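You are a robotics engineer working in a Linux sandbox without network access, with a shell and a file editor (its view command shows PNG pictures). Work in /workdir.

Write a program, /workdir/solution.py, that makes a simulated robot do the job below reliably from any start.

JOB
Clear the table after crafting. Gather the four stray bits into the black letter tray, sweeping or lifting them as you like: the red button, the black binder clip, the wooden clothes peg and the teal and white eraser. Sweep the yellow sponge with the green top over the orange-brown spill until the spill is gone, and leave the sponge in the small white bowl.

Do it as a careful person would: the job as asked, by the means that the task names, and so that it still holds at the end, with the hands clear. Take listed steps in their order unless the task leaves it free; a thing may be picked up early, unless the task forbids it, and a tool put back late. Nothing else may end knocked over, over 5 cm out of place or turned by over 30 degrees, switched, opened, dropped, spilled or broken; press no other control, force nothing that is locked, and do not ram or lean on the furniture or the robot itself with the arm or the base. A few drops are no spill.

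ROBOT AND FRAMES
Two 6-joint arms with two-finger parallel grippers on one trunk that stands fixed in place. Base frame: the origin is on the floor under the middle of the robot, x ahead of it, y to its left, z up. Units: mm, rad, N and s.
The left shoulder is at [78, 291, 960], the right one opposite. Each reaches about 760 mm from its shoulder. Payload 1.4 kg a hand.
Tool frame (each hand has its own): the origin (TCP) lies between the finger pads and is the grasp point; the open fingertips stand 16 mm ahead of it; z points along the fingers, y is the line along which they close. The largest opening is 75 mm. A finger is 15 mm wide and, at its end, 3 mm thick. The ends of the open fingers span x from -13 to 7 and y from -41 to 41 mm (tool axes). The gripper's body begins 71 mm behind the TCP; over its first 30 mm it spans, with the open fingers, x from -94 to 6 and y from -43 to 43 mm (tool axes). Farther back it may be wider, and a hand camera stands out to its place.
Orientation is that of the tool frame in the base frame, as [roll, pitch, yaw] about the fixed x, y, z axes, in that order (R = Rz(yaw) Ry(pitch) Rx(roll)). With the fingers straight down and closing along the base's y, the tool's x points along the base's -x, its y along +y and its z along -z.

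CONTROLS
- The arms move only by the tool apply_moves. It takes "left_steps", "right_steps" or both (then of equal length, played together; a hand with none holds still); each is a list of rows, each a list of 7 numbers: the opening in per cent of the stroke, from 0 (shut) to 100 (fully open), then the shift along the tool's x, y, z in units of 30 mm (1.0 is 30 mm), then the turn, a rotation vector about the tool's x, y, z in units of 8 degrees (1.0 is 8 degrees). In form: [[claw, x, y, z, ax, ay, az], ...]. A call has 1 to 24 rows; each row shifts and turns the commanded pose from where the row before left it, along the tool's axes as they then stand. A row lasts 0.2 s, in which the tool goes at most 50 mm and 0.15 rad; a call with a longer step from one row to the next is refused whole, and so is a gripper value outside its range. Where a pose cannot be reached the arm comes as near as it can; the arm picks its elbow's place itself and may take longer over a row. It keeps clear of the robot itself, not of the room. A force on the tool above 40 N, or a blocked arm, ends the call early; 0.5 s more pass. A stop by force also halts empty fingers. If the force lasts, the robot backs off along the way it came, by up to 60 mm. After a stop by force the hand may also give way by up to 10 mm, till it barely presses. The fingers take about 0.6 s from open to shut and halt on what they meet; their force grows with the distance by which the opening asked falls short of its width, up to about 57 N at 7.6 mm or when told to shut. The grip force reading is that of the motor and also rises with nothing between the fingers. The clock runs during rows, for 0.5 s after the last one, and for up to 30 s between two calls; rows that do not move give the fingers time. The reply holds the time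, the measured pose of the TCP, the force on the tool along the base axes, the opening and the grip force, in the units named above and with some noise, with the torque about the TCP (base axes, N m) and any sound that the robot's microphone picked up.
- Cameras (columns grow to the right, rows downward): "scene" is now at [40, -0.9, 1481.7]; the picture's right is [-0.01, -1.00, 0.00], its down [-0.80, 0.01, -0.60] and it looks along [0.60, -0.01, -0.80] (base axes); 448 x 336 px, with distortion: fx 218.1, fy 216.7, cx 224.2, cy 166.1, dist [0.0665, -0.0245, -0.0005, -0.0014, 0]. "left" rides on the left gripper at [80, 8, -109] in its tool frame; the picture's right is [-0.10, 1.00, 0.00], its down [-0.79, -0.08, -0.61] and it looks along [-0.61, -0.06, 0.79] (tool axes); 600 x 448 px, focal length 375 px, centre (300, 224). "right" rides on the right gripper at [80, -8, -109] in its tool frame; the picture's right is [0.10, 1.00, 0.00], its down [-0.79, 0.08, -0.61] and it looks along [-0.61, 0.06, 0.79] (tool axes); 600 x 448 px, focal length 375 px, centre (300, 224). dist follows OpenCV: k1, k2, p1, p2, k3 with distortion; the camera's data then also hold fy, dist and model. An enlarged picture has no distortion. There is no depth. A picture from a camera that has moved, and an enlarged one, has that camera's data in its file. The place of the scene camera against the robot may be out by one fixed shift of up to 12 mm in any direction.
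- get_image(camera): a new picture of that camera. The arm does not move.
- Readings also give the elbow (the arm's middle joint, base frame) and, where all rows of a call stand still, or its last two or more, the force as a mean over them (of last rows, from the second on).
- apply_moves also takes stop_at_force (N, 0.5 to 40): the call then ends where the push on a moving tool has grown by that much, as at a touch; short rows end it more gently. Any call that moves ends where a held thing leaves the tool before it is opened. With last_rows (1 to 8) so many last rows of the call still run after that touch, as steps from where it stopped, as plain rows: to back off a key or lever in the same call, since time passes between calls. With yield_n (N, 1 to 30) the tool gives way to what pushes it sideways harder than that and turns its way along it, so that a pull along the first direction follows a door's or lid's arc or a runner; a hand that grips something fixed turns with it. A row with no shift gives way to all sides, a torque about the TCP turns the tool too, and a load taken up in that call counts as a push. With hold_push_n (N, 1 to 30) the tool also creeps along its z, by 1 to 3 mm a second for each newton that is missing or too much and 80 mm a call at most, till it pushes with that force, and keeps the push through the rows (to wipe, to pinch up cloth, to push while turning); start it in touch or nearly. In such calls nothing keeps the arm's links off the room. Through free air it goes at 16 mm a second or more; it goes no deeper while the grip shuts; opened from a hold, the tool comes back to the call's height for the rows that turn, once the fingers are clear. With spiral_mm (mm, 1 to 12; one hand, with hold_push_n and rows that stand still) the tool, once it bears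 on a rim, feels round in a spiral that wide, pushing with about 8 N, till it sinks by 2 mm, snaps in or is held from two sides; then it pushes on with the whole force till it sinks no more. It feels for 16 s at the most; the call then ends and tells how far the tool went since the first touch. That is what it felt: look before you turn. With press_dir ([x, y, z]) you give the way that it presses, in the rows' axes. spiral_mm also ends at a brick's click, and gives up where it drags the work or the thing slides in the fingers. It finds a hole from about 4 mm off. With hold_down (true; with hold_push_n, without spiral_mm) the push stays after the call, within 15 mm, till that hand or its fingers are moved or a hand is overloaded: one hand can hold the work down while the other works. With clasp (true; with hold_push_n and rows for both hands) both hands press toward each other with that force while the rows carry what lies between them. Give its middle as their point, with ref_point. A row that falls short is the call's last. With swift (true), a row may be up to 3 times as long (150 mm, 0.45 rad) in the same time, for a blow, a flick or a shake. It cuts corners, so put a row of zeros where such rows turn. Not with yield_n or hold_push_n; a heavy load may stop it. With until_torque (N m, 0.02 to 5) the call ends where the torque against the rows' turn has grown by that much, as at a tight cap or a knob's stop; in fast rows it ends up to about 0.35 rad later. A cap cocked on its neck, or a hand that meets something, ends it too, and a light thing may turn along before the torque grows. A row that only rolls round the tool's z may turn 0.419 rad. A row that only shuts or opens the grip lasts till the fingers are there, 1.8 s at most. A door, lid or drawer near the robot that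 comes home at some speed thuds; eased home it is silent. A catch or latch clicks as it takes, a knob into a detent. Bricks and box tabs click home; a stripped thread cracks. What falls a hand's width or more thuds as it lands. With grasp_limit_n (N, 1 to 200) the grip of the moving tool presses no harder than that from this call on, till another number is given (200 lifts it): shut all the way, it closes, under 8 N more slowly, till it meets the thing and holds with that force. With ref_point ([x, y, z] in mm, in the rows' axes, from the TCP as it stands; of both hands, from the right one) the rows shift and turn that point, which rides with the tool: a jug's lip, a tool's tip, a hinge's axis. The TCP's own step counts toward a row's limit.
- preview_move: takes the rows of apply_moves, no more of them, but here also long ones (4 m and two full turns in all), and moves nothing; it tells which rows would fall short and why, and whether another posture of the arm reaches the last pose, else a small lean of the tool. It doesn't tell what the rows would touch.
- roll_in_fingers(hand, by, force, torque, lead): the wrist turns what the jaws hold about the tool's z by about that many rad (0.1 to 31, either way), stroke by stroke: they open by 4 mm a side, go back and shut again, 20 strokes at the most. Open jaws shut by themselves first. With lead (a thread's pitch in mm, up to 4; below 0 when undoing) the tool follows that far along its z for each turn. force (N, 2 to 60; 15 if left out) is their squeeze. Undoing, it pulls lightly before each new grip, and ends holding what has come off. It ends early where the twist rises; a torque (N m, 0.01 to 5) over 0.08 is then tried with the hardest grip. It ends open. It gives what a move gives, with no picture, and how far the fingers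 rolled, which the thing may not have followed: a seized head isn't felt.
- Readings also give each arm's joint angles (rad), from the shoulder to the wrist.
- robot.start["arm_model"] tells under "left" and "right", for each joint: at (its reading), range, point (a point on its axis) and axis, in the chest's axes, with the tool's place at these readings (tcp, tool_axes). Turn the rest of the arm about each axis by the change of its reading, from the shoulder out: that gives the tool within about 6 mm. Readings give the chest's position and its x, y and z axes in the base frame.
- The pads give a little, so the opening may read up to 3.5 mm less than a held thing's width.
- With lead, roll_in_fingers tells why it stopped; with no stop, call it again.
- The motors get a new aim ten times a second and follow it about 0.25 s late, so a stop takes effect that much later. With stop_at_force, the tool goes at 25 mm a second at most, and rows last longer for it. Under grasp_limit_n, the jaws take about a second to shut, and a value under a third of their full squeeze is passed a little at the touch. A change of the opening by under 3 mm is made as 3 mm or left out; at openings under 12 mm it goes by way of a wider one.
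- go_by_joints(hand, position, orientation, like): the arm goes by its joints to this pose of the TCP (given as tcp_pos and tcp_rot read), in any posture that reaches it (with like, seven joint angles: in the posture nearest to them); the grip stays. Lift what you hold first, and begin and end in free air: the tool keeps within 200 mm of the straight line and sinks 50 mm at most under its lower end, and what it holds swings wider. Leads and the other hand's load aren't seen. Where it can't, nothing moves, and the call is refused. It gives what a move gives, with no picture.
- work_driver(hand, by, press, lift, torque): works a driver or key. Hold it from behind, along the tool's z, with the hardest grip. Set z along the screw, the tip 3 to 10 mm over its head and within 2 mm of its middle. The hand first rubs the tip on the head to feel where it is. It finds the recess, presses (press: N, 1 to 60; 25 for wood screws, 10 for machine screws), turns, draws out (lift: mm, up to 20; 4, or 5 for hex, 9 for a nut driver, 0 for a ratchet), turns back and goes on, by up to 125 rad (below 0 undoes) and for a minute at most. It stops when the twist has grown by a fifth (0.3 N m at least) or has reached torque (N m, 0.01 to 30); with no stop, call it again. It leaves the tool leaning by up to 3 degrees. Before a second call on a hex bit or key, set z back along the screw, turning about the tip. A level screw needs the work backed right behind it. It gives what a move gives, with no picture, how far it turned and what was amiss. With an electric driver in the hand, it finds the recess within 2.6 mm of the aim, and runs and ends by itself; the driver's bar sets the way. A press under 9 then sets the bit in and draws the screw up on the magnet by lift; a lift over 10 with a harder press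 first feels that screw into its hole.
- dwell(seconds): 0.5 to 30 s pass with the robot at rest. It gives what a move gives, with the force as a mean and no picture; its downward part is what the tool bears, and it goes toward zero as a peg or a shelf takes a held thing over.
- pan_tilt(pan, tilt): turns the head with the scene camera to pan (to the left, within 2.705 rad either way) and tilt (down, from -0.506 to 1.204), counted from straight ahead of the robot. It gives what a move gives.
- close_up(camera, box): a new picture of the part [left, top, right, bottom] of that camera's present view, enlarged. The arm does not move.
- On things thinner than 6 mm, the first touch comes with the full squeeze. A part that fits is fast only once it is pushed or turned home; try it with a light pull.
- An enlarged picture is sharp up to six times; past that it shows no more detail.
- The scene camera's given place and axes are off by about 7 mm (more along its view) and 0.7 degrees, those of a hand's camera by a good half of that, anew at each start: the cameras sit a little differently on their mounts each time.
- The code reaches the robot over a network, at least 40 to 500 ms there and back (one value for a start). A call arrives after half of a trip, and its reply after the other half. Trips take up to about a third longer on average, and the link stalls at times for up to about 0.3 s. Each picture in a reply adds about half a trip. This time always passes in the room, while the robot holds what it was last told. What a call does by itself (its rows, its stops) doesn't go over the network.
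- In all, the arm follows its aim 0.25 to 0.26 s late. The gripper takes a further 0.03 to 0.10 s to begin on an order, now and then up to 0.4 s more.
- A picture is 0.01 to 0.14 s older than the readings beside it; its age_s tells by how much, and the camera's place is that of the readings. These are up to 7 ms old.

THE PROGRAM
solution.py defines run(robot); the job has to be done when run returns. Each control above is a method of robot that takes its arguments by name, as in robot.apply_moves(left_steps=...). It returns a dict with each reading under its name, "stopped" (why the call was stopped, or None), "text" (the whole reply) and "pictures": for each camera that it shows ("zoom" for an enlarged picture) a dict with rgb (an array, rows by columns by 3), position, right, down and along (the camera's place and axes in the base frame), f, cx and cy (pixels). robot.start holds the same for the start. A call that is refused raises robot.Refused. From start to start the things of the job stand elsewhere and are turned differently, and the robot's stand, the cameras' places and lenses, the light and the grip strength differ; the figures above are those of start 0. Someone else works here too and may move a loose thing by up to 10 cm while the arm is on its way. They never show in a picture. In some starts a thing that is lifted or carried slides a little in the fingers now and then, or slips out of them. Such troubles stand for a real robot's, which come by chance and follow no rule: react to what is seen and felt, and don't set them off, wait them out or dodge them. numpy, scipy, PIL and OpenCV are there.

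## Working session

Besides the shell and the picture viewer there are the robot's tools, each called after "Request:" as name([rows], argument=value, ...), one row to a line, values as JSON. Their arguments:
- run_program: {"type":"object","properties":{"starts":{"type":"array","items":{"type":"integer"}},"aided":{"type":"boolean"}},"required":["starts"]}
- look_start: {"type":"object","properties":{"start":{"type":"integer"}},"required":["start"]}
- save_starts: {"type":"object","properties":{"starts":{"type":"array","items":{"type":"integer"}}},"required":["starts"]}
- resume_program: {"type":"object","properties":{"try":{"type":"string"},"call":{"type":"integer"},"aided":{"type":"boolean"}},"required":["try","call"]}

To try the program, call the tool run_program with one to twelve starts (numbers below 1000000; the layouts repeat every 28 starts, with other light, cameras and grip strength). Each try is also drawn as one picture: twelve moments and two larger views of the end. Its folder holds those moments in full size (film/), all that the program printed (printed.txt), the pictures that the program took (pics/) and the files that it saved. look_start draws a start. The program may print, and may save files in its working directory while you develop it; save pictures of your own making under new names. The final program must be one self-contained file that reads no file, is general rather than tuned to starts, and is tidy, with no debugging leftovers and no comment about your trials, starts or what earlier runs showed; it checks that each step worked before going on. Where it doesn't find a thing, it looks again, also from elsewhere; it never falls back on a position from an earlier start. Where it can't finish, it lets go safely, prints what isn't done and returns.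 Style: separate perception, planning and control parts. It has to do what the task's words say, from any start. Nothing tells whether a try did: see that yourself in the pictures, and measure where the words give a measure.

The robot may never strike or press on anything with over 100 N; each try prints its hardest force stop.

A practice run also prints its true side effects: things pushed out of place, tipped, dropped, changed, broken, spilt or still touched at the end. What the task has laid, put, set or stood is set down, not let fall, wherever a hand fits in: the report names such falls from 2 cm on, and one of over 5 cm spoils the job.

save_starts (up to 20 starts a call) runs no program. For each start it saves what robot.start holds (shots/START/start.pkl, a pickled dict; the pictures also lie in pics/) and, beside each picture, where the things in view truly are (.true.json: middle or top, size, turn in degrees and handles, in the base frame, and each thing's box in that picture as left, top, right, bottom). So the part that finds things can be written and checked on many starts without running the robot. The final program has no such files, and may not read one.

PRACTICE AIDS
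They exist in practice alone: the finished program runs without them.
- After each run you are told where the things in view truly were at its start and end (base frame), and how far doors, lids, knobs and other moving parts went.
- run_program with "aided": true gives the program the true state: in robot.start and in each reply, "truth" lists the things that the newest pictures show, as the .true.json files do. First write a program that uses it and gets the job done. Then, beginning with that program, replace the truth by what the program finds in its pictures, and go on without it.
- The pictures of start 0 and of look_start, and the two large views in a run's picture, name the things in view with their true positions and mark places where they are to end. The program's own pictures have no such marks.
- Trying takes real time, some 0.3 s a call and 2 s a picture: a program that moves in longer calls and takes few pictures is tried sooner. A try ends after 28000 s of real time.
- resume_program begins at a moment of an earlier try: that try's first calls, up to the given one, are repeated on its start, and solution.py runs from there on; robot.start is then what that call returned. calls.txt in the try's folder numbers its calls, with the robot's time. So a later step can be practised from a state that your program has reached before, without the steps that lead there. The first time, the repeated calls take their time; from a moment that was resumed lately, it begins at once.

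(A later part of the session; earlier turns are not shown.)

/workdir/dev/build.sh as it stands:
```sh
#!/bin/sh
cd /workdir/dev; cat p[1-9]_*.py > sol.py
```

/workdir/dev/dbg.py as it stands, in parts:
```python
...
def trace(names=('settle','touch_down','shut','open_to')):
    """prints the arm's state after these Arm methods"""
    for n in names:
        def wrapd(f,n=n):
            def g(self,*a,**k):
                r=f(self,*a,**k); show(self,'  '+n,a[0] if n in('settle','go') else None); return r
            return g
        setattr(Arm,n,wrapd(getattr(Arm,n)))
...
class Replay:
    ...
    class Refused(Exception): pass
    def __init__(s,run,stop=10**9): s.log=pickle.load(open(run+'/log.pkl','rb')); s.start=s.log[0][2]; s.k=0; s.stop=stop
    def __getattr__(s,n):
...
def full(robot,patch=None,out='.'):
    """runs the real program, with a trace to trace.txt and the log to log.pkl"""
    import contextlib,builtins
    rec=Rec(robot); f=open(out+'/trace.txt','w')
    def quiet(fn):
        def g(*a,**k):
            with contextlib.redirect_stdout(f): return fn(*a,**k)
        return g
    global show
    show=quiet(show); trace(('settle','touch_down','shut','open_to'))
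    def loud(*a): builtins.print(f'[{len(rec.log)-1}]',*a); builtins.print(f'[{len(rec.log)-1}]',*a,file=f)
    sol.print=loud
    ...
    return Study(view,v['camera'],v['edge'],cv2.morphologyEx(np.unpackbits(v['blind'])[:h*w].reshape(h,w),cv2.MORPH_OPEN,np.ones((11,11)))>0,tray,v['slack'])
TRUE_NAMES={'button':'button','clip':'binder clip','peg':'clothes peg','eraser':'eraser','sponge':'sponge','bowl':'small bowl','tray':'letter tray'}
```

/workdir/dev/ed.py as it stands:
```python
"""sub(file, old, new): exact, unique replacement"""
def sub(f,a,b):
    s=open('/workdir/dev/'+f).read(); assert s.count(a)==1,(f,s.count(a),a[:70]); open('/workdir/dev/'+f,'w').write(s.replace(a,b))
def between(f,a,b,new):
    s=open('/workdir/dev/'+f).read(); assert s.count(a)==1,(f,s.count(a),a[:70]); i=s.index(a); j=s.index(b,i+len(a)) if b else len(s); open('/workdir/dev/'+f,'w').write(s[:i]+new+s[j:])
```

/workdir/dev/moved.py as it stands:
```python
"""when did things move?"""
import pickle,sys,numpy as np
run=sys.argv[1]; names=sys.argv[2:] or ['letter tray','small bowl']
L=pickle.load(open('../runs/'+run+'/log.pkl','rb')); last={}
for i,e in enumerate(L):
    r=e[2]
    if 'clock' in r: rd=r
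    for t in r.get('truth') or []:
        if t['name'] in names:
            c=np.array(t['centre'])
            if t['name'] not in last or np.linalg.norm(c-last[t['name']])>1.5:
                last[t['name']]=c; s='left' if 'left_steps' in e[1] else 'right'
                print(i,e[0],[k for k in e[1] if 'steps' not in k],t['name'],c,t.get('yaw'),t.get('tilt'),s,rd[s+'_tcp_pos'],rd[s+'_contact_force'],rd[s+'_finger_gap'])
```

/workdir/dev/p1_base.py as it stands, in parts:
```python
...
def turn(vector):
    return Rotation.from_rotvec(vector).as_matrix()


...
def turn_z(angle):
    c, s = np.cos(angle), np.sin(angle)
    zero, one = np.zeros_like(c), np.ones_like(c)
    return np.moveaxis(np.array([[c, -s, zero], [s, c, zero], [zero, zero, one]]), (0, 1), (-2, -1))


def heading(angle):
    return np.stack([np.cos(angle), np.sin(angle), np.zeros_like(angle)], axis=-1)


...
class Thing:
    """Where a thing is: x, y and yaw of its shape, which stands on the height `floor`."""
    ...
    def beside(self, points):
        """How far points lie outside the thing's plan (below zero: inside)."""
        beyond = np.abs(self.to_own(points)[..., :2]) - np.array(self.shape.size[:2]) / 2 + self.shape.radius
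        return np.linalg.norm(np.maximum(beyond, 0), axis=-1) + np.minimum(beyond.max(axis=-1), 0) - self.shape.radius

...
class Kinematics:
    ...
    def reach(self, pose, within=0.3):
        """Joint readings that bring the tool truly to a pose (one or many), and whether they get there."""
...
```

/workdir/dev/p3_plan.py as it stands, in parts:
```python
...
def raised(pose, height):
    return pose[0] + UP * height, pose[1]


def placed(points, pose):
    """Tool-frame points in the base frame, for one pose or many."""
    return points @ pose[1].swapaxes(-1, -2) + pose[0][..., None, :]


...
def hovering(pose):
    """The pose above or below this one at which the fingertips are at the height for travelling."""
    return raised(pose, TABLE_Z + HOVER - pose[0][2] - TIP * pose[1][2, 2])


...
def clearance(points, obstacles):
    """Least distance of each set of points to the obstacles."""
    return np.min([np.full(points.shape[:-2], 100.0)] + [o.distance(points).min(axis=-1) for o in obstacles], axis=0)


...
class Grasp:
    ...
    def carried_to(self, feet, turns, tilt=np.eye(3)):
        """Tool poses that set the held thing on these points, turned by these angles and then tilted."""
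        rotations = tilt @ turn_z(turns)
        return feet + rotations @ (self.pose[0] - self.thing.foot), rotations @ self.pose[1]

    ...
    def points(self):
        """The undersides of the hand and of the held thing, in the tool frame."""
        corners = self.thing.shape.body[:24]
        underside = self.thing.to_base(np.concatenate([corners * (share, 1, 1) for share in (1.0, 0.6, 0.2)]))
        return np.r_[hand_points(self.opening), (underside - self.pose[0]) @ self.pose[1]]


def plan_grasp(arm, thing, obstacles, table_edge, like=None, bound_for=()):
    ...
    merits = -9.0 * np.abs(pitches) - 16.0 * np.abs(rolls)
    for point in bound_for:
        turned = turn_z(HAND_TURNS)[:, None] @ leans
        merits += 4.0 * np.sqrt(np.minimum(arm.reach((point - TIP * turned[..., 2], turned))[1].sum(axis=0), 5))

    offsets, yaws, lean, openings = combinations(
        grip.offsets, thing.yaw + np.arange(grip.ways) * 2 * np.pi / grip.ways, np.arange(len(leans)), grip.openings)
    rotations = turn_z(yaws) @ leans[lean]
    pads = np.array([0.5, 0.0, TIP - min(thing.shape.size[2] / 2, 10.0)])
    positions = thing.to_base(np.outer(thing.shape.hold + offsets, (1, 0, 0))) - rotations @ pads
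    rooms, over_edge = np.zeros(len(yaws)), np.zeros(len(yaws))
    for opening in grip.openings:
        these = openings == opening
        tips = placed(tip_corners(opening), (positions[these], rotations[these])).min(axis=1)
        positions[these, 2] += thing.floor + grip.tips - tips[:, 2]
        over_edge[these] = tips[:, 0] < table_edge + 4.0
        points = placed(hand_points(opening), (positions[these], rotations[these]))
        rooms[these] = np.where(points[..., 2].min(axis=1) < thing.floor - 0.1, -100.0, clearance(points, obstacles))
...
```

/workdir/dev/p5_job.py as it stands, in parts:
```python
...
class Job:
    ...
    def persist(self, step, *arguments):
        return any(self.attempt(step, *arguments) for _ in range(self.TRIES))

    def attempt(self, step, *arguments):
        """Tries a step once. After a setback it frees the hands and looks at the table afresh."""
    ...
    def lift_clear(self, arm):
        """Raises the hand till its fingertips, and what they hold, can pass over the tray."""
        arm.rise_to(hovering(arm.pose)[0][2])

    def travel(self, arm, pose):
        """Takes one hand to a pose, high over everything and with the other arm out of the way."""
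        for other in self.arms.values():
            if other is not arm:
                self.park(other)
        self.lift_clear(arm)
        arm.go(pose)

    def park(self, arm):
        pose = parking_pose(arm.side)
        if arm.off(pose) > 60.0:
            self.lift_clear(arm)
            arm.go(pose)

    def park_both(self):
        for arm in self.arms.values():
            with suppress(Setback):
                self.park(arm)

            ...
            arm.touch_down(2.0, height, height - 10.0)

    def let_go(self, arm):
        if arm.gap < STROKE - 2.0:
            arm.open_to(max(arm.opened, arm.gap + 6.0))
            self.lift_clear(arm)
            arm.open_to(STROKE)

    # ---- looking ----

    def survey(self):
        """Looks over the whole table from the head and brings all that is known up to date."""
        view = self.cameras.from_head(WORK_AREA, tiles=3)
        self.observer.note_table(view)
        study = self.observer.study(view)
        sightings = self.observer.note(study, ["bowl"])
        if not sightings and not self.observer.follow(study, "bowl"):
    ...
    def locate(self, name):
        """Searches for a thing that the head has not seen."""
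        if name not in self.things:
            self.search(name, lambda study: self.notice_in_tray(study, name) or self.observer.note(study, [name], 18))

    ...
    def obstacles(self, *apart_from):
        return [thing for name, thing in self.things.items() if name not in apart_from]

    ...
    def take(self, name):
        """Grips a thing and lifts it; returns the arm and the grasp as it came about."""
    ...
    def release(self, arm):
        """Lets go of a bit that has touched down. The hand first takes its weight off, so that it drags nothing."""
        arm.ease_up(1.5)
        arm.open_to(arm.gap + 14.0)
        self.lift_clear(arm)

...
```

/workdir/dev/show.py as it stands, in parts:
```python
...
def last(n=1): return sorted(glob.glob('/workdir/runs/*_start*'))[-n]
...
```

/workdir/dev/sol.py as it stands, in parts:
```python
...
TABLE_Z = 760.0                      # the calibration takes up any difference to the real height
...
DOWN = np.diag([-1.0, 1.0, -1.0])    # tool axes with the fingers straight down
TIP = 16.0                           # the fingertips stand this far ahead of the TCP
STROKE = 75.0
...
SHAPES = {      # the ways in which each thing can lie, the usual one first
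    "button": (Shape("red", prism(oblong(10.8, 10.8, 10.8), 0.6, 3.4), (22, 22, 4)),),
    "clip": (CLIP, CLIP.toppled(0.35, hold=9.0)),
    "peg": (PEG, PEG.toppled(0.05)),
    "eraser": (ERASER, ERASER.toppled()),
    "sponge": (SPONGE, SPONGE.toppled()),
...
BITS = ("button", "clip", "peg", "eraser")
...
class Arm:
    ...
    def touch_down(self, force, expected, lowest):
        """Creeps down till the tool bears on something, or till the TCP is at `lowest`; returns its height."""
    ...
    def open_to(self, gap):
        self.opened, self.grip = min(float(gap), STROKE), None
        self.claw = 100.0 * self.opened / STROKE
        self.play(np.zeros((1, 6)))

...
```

```bash
cd /workdir/dev; cat > ev.py <<'E'
"""ev.py RUNPREFIX... : last true places (aided runs)"""
from dbg import *
import glob,os
for run in [r for a in sys.argv[1:] for r in sorted(glob.glob('../runs/'+a+'*'))]:
    L=pickle.load(open(run+'/log.pkl','rb')); last={}; first={}
    for e in L:
        for t in e[2].get('truth') or []: last[t['name']]=t; first.setdefault(t['name'],t)
    t=last['letter tray']; tray=Thing('tray',SHAPES['tray'][0],np.r_[t['centre'][:2],np.radians(t['yaw']+90)])
    o=[f"{n}:{-tray.beside(np.array(last[TRUE_NAMES[n]]['centre'])):.0f}" for n in BITS]
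    d=lambda n: np.linalg.norm(np.subtract(last[n]['centre'],first[n]['centre']))
    s=np.subtract(last['sponge']['centre'],last['small bowl']['centre'])
    tr=open(run+'/trace.txt').read().split('\n')
    print(run[8:],'inside',*o,f"tray moved {d('letter tray'):.0f} bowl {d('small bowl'):.0f} sponge",s,'left',[l.split()[1] for l in tr if l.startswith('      left')])
E
python ev.py 019 020; grep -n -A28 "gather \['clip'\]" ../runs/020_start26/trace.txt | cut -c1-150 | head -40; python moved.py 020_start26 'binder clip' 'letter tray' | cut -c1-150 | head -14; echo; grep -B8 -A1 Setback ../runs/020_start18/trace.txt | cut -c1-150;  python moved.py 020_start18 'binder clip' | cut -c1-150 | head -8
```

```text
019_start12 inside button:61 clip:37 peg:100 eraser:92 tray moved 4 bowl 0 sponge [-4.  0. 38.] left ['8', '0']
019_start18 inside button:-30 clip:86 peg:67 eraser:70 tray moved 3 bowl 0 sponge [ 3.  4. 39.] left ['0']
019_start26 inside button:51 clip:94 peg:73 eraser:59 tray moved 12 bowl 0 sponge [ 2.  3. 34.] left ['0']
020_start18 inside button:90 clip:60 peg:73 eraser:72 tray moved 2 bowl 0 sponge [-3.  0. 38.] left ['0']
020_start19 inside button:48 clip:65 peg:64 eraser:71 tray moved 2 bowl 0 sponge [ 7.  1. 26.] left ['0']
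020_start2 inside button:86 clip:99 peg:64 eraser:63 tray moved 0 bowl 0 sponge [ 6. -2. 37.] left ['0']
020_start26 inside button:45 clip:58 peg:65 eraser:73 tray moved 30 bowl 0 sponge [ 5.  5. 26.] left ['0']
38:[140] gather ['clip']
39-[140] make_room ['clip']
40-  open_to t=229.0 tipz 97.6  F [3.9, -1.8, 0.0] gap 74.9 grip 0.1 
41-[150] survey []
42-      {'tray': [443.0, -64.0], 'bowl': [521.0, -473.0], 'clip': [438.0, 78.0], 'sponge': [329.0, -458.0]} in tray ['button', 'peg', 'eraser'] False
43-  open_to t=252.8 tipz 94.8  F [-1.7, 0.4, -0.6] gap 38.9 grip 0.0 
44-  settle t=259.3 tipz 33.9 err(tool) [0.2 0.8 0.8] rot [-0.1  0.1 -0. ] F [-2.2, 1.8, 2.3] gap 38.9 grip 0.1 
45-  touch_down t=264.7 tipz 3.2  F [-1.4, 1.5, 7.0] gap 38.9 grip 0.1 
46-  shut t=268.7 tipz 4.3  F [-1.9, 0.9, 1.8] gap 0.0 grip 0.1 
47-[165] Setback: the fingers have missed the clip.
48-  open_to t=269.7 tipz 3.5  F [-0.1, -1.3, 3.8] gap 38.0 grip 0.0 
49-  open_to t=273.4 tipz 79.9  F [0.8, 0.2, -1.8] gap 74.9 grip 0.1 
50-[170] survey []
51-      {'tray': [440.0, -80.0], 'bowl': [521.0, -473.0], 'clip': [410.0, 72.0], 'sponge': [329.0, -458.0]} in tray ['button', 'peg', 'eraser'] False
52:[173] gather ['clip']
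53-[173] make_room ['clip']
54-  open_to t=288.4 tipz 96.0  F [1.0, 0.5, 0.6] gap 47.9 grip 0.0 
55-  settle t=295.7 tipz 34.6 err(tool) [-0.2  0.7  0.4] rot [-0.2 -0.1  0.3] F [-0.8, 1.4, 0.9] gap 47.9 grip 0.1 
56-  touch_down t=301.2 tipz 4.2  F [-0.7, 0.5, 5.7] gap 47.9 grip 0.1 
57-  shut t=304.8 tipz 4.3  F [-2.8, 2.0, 4.0] gap 23.4 grip 7.7 
58-  touch_down t=333.5 tipz 13.8  F [1.0, -1.9, 4.3] gap 23.4 grip 8.0 
59-  open_to t=339.7 tipz 14.5  F [-3.1, 3.5, 0.7] gap 35.0 grip 0.1 
60-[211] survey []
61-      {'tray': [440.0, -80.0], 'bowl': [521.0, -473.0], 'sponge': [329.0, -458.0]} in tray ['button', 'peg', 'eraser', 'clip'] False
62-[214] use_sponge []
63-  open_to t=357.1 tipz 109.4  F [-0.4, -0.5, 1.7] gap 74.9 grip 0.0 
64-  settle t=363.1 tipz 42.0 err(tool) [-0.9  0.3 -0.2] rot [-0.2 -0.2 -0.4] F [-0.8, -0.7, 2.2] gap 74.9 grip 0.0 
65-  shut t=368.5 tipz 6.4  F [1.1, -1.7, 1.0] gap 51.8 grip 5.2 
66-[226] wipe []
67-  touch_down t=389.2 tipz 5.0  F [-0.7, 0.3, 2.9] gap 48.8 grip 6.4 
68-  touch_down t=412.6 tipz 4.3  F [0.8, -0.6, 4.2] gap 48.8 grip 6.5 
69-  touch_down t=435.0 tipz 4.5  F [-0.2, -0.8, 3.2] gap 48.8 grip 6.4 
70-  touch_down t=456.2 tipz 5.8  F [0.3, 0.3, 3.2] gap 48.8 grip 6.2 
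71-  touch_down t=477.4 tipz 6.1  F [-0.2, 1.1, 2.3] gap 48.8 grip 6.4 
72-  touch_down t=498.2 tipz 6.1  F [0.5, -1.2, 3.0] gap 48.8 grip 6.6 
73-[310] check_spill []
74-      left 0
75-[313] put_in_bowl []
76-  settle t=519.6 tipz 63.6 err(tool) [ 0.7  0.4 -1.1] rot [-0.1  0.1  0.1] F [1.4, -0.7, 0.8] gap 48.8 grip 6.6 
77-  touch_down t=528.1 tipz 38.2  F [-4.2, 1.3, 2.8] gap 48.8 grip 5.6 
0 start [] letter tray [440. -50. 792.] -90.0 0 right [289.4, -164.5, 1016.2] [-0.1, -0.1, -0.2] 74.9
0 start [] binder clip [432.  86. 772.] 176.0 0 right [289.4, -164.5, 1016.2] [-0.1, -0.1, -0.2] 74.9
145 apply_moves [] letter tray [440. -56. 792.] -91.0 0 left [432.9, 67.7, 806.8] [-2.1, 2.5, 0.2] 74.9
146 apply_moves [] letter tray [439. -64. 792.] -92.0 0 left [433.1, 59.8, 806.9] [-2.9, 3.4, -0.1] 74.9
164 apply_moves ['grasp_limit_n'] binder clip [400.  69. 772.] -83.0 0 left [451.3, 74.2, 776.7] [-1.4, 2.9, 2.5] 0.0
166 apply_moves [] letter tray [436. -80. 792.] -91.0 0 left [450.3, 63.3, 781.9] [-0.1, -1.3, 3.8] 38.0
186 apply_moves ['grasp_limit_n'] binder clip [402.  68. 773.] -94.0 3 left [407.0, 80.8, 777.3] [-2.1, 1.6, 3.0] 23.4
188 apply_moves [] binder clip [393.  69. 844.] -94.0 6 left [399.2, 82.4, 849.8] [0.9, 1.0, -3.8] 23.4
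189 apply_moves [] binder clip [394.  68. 861.] -94.0 6 left [400.2, 81.1, 866.8] [-0.3, 1.2, -2.7] 23.4
190 apply_moves [] binder clip [443.  27. 861.] 155.0 29 left [451.6, 15.5, 875.9] [-9.9, 6.4, -2.5] 23.4
191 apply_moves [] binder clip [460.  16. 852.] 120.0 29 left [461.7, 0.0, 866.9] [2.5, -0.5, -0.3] 23.4
192 apply_moves [] binder clip [464.  17. 856.] 116.0 29 left [464.3, 1.6, 870.9] [1.4, -0.7, 0.4] 23.4
193 apply_moves [] binder clip [465.  16. 855.] 111.0 28 left [464.2, 0.2, 869.6] [-1.1, 0.3, 1.0] 23.4
194 apply_moves [] binder clip [473.  10. 861.] 101.0 29 left [469.5, -6.1, 874.5] [0.0, 0.5, 1.8] 23.4

  touch_down t=120.6 tipz 5.6  F [-3.7, 3.1, 5.3] gap 20.7 grip 16.2 
  open_to t=126.7 tipz 7.7  F [-4.3, 3.1, 1.1] gap 34.7 grip 0.0 
[79] gather ['clip']
[79] make_room ['clip']
  open_to t=136.0 tipz 101.4  F [3.3, -0.4, 0.1] gap 37.4 grip 0.1 
  settle t=146.6 tipz 34.9 err(tool) [-0.  -0.1  0.2] rot [ 0.1 -0.1  0.1] F [-5.4, 1.8, 1.7] gap 37.4 grip 0.0 
  touch_down t=152.2 tipz 1.2  F [-2.7, 1.3, 5.2] gap 37.4 grip 0.0 
  shut t=155.5 tipz 1.3  F [-4.5, 0.6, 4.8] gap 16.4 grip 10.5 
[95] Setback: it has slipped from the fingers.
  open_to t=158.6 tipz 27.2  F [0.7, -0.6, 0.8] gap 37.8 grip 0.0 
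0 start [] binder clip [494. 204. 772.] -16.0 0 right [256.6, -94.5, 1016.6] [-0.6, 0.2, -0.1] 74.9
93 apply_moves ['grasp_limit_n'] binder clip [483. 209. 773.] -23.0 9 left [490.5, 211.4, 782.7] [-3.7, -0.4, 4.4] 16.4
95 apply_moves [] binder clip [458. 250. 774.] -171.0 90 left [481.3, 212.6, 809.1] [0.5, 1.3, 0.7] 0.0
172 apply_moves ['grasp_limit_n'] binder clip [457. 252. 774.] -172.0 89 left [461.1, 250.5, 775.4] [-3.2, 0.3, 4.7] 25.0
174 apply_moves [] binder clip [445. 253. 848.] -172.0 90 left [448.3, 252.9, 850.6] [-1.1, -0.4, -3.6] 24.6
175 apply_moves [] binder clip [445. 253. 865.] -172.0 90 left [448.4, 253.4, 868.1] [0.3, -1.1, -2.1] 24.6
176 apply_moves [] binder clip [360.  10. 875.] -126.0 88 left [358.8, -0.6, 882.6] [-6.4, 5.5, -0.4] 24.6
177 apply_moves [] binder clip [357.   4. 868.] -126.0 89 left [356.1, -6.1, 876.0] [-3.3, 4.4, 0.4] 24.6
```

```bash
cd /workdir/dev; python - <<'E'
from ed import *
sub('p3_plan.py','''    pads = np.array([0.5, 0.0, TIP - min(thing.shape.size[2] / 2, 10.0)])
''','''    height = min(thing.shape.size[2] / 2, 10.0)
    pads = np.array([1.5 - 0.68 * height, 0.0, TIP - height])      # the middle of a finger's face at that height
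''')
between('p5_job.py','    def let_go(self, arm):','    # ---- looking','''    def let_go(self, arm):
        if 3.0 < arm.gap < arm.opened - 2.0:
            arm.open_to(arm.opened)
        self.lift_clear(arm)
        if arm.gap < STROKE - 2.0:
            arm.open_to(STROKE)

''')
E
sh build.sh
cat > stress.py <<'E'
"""repeated grasps of one bit at random leans, set down at random places"""
from dbg import *
def stress(robot,name,cycles,seed=0,topple=0.0,near_wall=0.0):
    rng=np.random.default_rng(seed)
    def do(self):
        self.park_both(); arm=self.arms['left']; self.persist(self.calibrate,arm); self.calibration.settled=True; self.survey()
        plan=sol.plan_grasp; want={}
        def biased(a,thing,obst,edge,like=None,goals=()):
            if like is None: like=turn_z(thing.yaw+want['flip'])@DOWN@turn([0,want['pitch'],0])@turn([want['roll'],0,0])
            return plan(a,thing,obst,edge,like,goals)
        sol.plan_grasp=biased
        def cycle_():
            self.locate(name); t=self.things[name]; a,g=self.take(name)
            local=DOWN.T@turn_z(g.thing.yaw).T@g.pose[1]; z=g.pose[1][:,2]
            info=f"pose{SHAPES[name].index(g.thing.shape)} flip{int(local[0,0]<0)} pitch{np.degrees(np.arcsin(g.pose[1][2,0])):.0f} roll{np.degrees(np.arcsin(g.pose[1][2,1])):.0f} open{g.opening:.0f} gap{a.gap}"
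            for _ in range(200):
                foot=np.array([rng.uniform(self.observer.table_edge+50,600),rng.uniform(60,420),TABLE_Z]); tilt=np.eye(3)
                if rng.random()<topple: tilt=turn(heading(g.thing.yaw)*rng.choice([-1,1])*1.0)
                pose=g.carried_to(foot,np.array(rng.uniform(-1.5,1.5)),tilt); pts=placed(g.points(),pose); pose=raised(pose,TABLE_Z-pts[:,2].min())
                room=clearance(placed(g.points(),pose),self.obstacles(name))
                if room>8 and self.things['tray'].beside(foot)<(45 if near_wall>rng.random() else 999) and a.kinematics.reach(pose)[1] and a.kinematics.reach(raised(pose,95))[1]: break
            else: pose=g.pose
            self.travel(a,hovering(pose)); a.touch_down(2.,pose[0][2],pose[0][2]-12); self.release(a); self.park(a); self.survey()
            sol.print('ok',info)
        for i in range(cycles):
            want.update(flip=rng.choice([0,np.pi]),pitch=rng.uniform(-.6,.6),roll=rng.uniform(-.4,.4)*rng.choice([0,1,1]))
            self.grasp=None
            if not self.attempt(cycle_) and self.grasp:
                g=self.grasp; local=DOWN.T@turn_z(g.thing.yaw).T@g.pose[1]
                sol.print(f"   FAIL pose{SHAPES[name].index(g.thing.shape)} flip{int(local[0,0]<0)} pitch{np.degrees(np.arcsin(g.pose[1][2,0])):.0f} roll{np.degrees(np.arcsin(g.pose[1][2,1])):.0f} open{g.opening:.0f}")
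        return []
    Job.do=do
    full(robot)
E
cat > ../solution.py <<'E'
import sys; sys.path.insert(0,'/workdir/dev')
import stress
def run(robot): stress.stress(robot,'clip',16,seed=int(robot.start['left_tcp_pos'][0]))
E
```

```text
(no output)
```

Request:
run_program(starts=[9,10], aided=true)

```text
start 9: the program ran to its end; ended at 394 s after 299 calls; force stops 0; side effects: none; picture: runs/021_start9/film.png
truly, at the start (base frame, mm): button middle [390.0, 301.0, 762.0], turned -4.0 degrees; letter tray middle [503.0, 60.0, 792.0], turned 96.0 degrees; binder clip middle [372.0, 236.0, 772.0], turned 12.0 degrees; clothes peg middle [525.0, 248.0, 765.0], turned -140.0 degrees; eraser middle [479.0, 339.0, 766.0], turned -144.0 degrees; sponge middle [419.0, -393.0, 776.0]; small bowl middle [574.0, -304.0, 783.0], turned 67.0 degrees; binder clip jaw middle [376.0, 247.0, 772.0], turned to -0.0 degrees (shut 0.0, open 40.0)
truly, at the end (base frame, mm): button middle [390.0, 301.0, 762.0], turned -4.0 degrees; letter tray middle [503.0, 60.0, 792.0], turned 96.0 degrees; binder clip middle [372.0, 236.0, 772.0], turned 12.0 degrees; clothes peg middle [525.0, 248.0, 765.0], turned -140.0 degrees; eraser middle [479.0, 339.0, 766.0], turned -144.0 degrees; sponge middle [419.0, -393.0, 776.0]; small bowl middle [574.0, -304.0, 783.0], turned 67.0 degrees; binder clip jaw middle [376.0, 247.0, 772.0], turned to -0.0 degrees (shut 0.0, open 40.0)
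truly, parts that move: binder clip jaw turns from 0 (shut) to 40 (open) degrees: -0 at the start, -0 to -0 on the way, -0 at the end; clothes peg jaw turns from 0 (shut) to 22 (open) degrees: -0 at the start, -0 to -0 on the way, -0 at the end
[41] Setback: a finger has landed on top of something at the clip.
[48]    FAIL pose0 flip0 pitch11 roll0 open48
[61] Setback: a finger has landed on top of something at the clip.
[68]    FAIL pose0 flip0 pitch-11 roll0 open48
[73] Setback: the left arm does not get where it is sent.
[87] Setback: a finger has landed on top of something at the clip.
[94]    FAIL pose0 flip0 pitch-6 roll0 open48
[106] Setback: a finger has landed on top of something at the clip.
[113]    FAIL pose0 flip0 pitch6 roll0 open48
[118] Setback: the left arm does not get where it is sent.
[137] Setback: a finger has landed on top of something at the clip.
[144]    FAIL pose0 flip0 pitch11 roll0 open48
[154] Setback: a finger has landed on top of something at the clip.
[161]    FAIL pose0 flip0 pitch-6 roll0 open48
[166] Setback: the left arm does not get where it is sent.
[180] Setback: a finger has landed on top of something at the clip.
[187]    FAIL pose0 flip0 pitch6 roll0 open48
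[197] Setback: a finger has landed on top of something at the clip.
[204]    FAIL pose0 flip0 pitch-6 roll0 open48
[209] Setback: the left arm does not get where it is sent.
[232] Setback: a finger has landed on top of something at the clip.
[239]    FAIL pose0 flip0 pitch-11 roll0 open48
[249] Setback: a finger has landed on top of something at the clip.
[256]    FAIL pose0 flip0 pitch11 roll0 open48
[270] Setback: a finger has landed on top of something at the clip.
[277]    FAIL pose0 flip0 pitch-23 roll0 open48
[292] Setback: a finger has landed on top of something at the clip.
[299]    FAIL pose0 flip0 pitch-11 roll0 open48

start 10: the program ran to its end; ended at 870 s after 548 calls; force stops 0; side effects: none; picture: runs/021_start10/film.png
truly, at the start (base frame, mm): button middle [450.0, 135.0, 762.0], turned 179.0 degrees; letter tray middle [490.0, 0.0, 792.0], turned -90.0 degrees; binder clip middle [445.0, 227.0, 772.0], turned 150.0 degrees; clothes peg middle [509.0, 193.0, 765.0], turned 141.0 degrees; eraser middle [461.0, 320.0, 766.0], turned 56.0 degrees; sponge middle [545.0, -261.0, 776.0]; small bowl middle [561.0, -405.0, 783.0], turned -126.0 degrees; binder clip jaw middle [434.0, 221.0, 772.0], turned to -0.0 degrees (shut 0.0, open 40.0); clothes peg jaw middle [500.0, 190.0, 765.0], turned to -0.0 degrees (shut 0.0, open 22.0)
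truly, at the end (base frame, mm): button middle [450.0, 135.0, 762.0], turned 179.0 degrees; letter tray middle [536.0, -28.0, 792.0], turned -90.0 degrees; binder clip middle [570.0, 353.0, 772.0], turned 141.0 degrees; clothes peg middle [509.0, 193.0, 765.0], turned 141.0 degrees; eraser middle [461.0, 320.0, 766.0], turned 56.0 degrees; sponge middle [545.0, -261.0, 776.0]; small bowl middle [561.0, -405.0, 783.0], turned -126.0 degrees
truly, parts that move: binder clip jaw turns from 0 (shut) to 40 (open) degrees: -0 at the start, -0 to 12.7 on the way, -0 at the end; clothes peg jaw turns from 0 (shut) to 22 (open) degrees: -0 at the start, -0 to -0 on the way, -0 at the end
[60] ok pose0 flip1 pitch-23 roll-0 open48 gap22.8
[92] ok pose0 flip1 pitch11 roll0 open48 gap23.1
[125] ok pose0 flip0 pitch12 roll-0 open48 gap22.4
[159] ok pose0 flip1 pitch-0 roll9 open48 gap25.1
[193] ok pose0 flip1 pitch-0 roll10 open48 gap24.8
[226] ok pose0 flip0 pitch12 roll-14 open48 gap26.1
[259] ok pose0 flip1 pitch-6 roll-9 open48 gap24.8
[270] Setback: a finger has landed on top of something at the clip.
[278]    FAIL pose0 flip1 pitch29 roll9 open48
[312] ok pose0 flip0 pitch-12 roll10 open48 gap24.8
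[346] ok pose0 flip0 pitch-17 roll-0 open48 gap23.4
[378] ok pose0 flip0 pitch-23 roll-0 open48 gap22.4
[412] ok pose0 flip0 pitch-23 roll-0 open48 gap22.8
[450] ok pose0 flip1 pitch-17 roll-3 open48 gap25.4
[481] ok pose0 flip1 pitch-24 roll0 open48 gap22.8
[513] ok pose0 flip1 pitch-6 roll-14 open48 gap26.4
[548] ok pose0 flip1 pitch0 roll21 open48 gap26.7
```

```bash
cd /workdir; ls; ls runs | tail -30; wc -l dev/*.py
```

```text
dev
pics
runs
shots
solution.py
start0
007_start3
007_start4
007_start5
007_start6
007_start7
008_start0
009_start0
010_start1
011_start1
012_start1
013_start1
014_start13
014_start4
015_start13
015_start4
016_start13
017_start1
017_start3
018_start20
018_start24
018_start26
019_start12
019_start18
019_start26
020_start18
020_start19
020_start2
020_start26
021_start10
021_start9
    88 dev/dbg.py
    21 dev/dump.py
     5 dev/ed.py
    17 dev/err.py
    13 dev/ev.py
    67 dev/fit1.py
    28 dev/fit2.py
    26 dev/fk.py
    16 dev/lag.py
    15 dev/m2.py
    14 dev/mont.py
    13 dev/moved.py
   265 dev/p1_base.py
   555 dev/p2_see.py
   291 dev/p3_plan.py
   187 dev/p4_move.py
   378 dev/p5_job.py
    17 dev/pics.py
    14 dev/show.py
  1676 dev/sol.py
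    33 dev/stress.py
     6 dev/t1.py
    27 dev/t_cal.py
    18 dev/t_clip.py
    40 dev/t_crop.py
    24 dev/t_plan.py
    35 dev/t_reg.py
    22 dev/t_rem.py
    36 dev/t_see.py
    14 dev/t_tip.py
    17 dev/t_tray.py
    11 dev/tab.py
    20 dev/tips.py
    12 dev/v1.py
    91 dev/xlib.py
  4112 total
```

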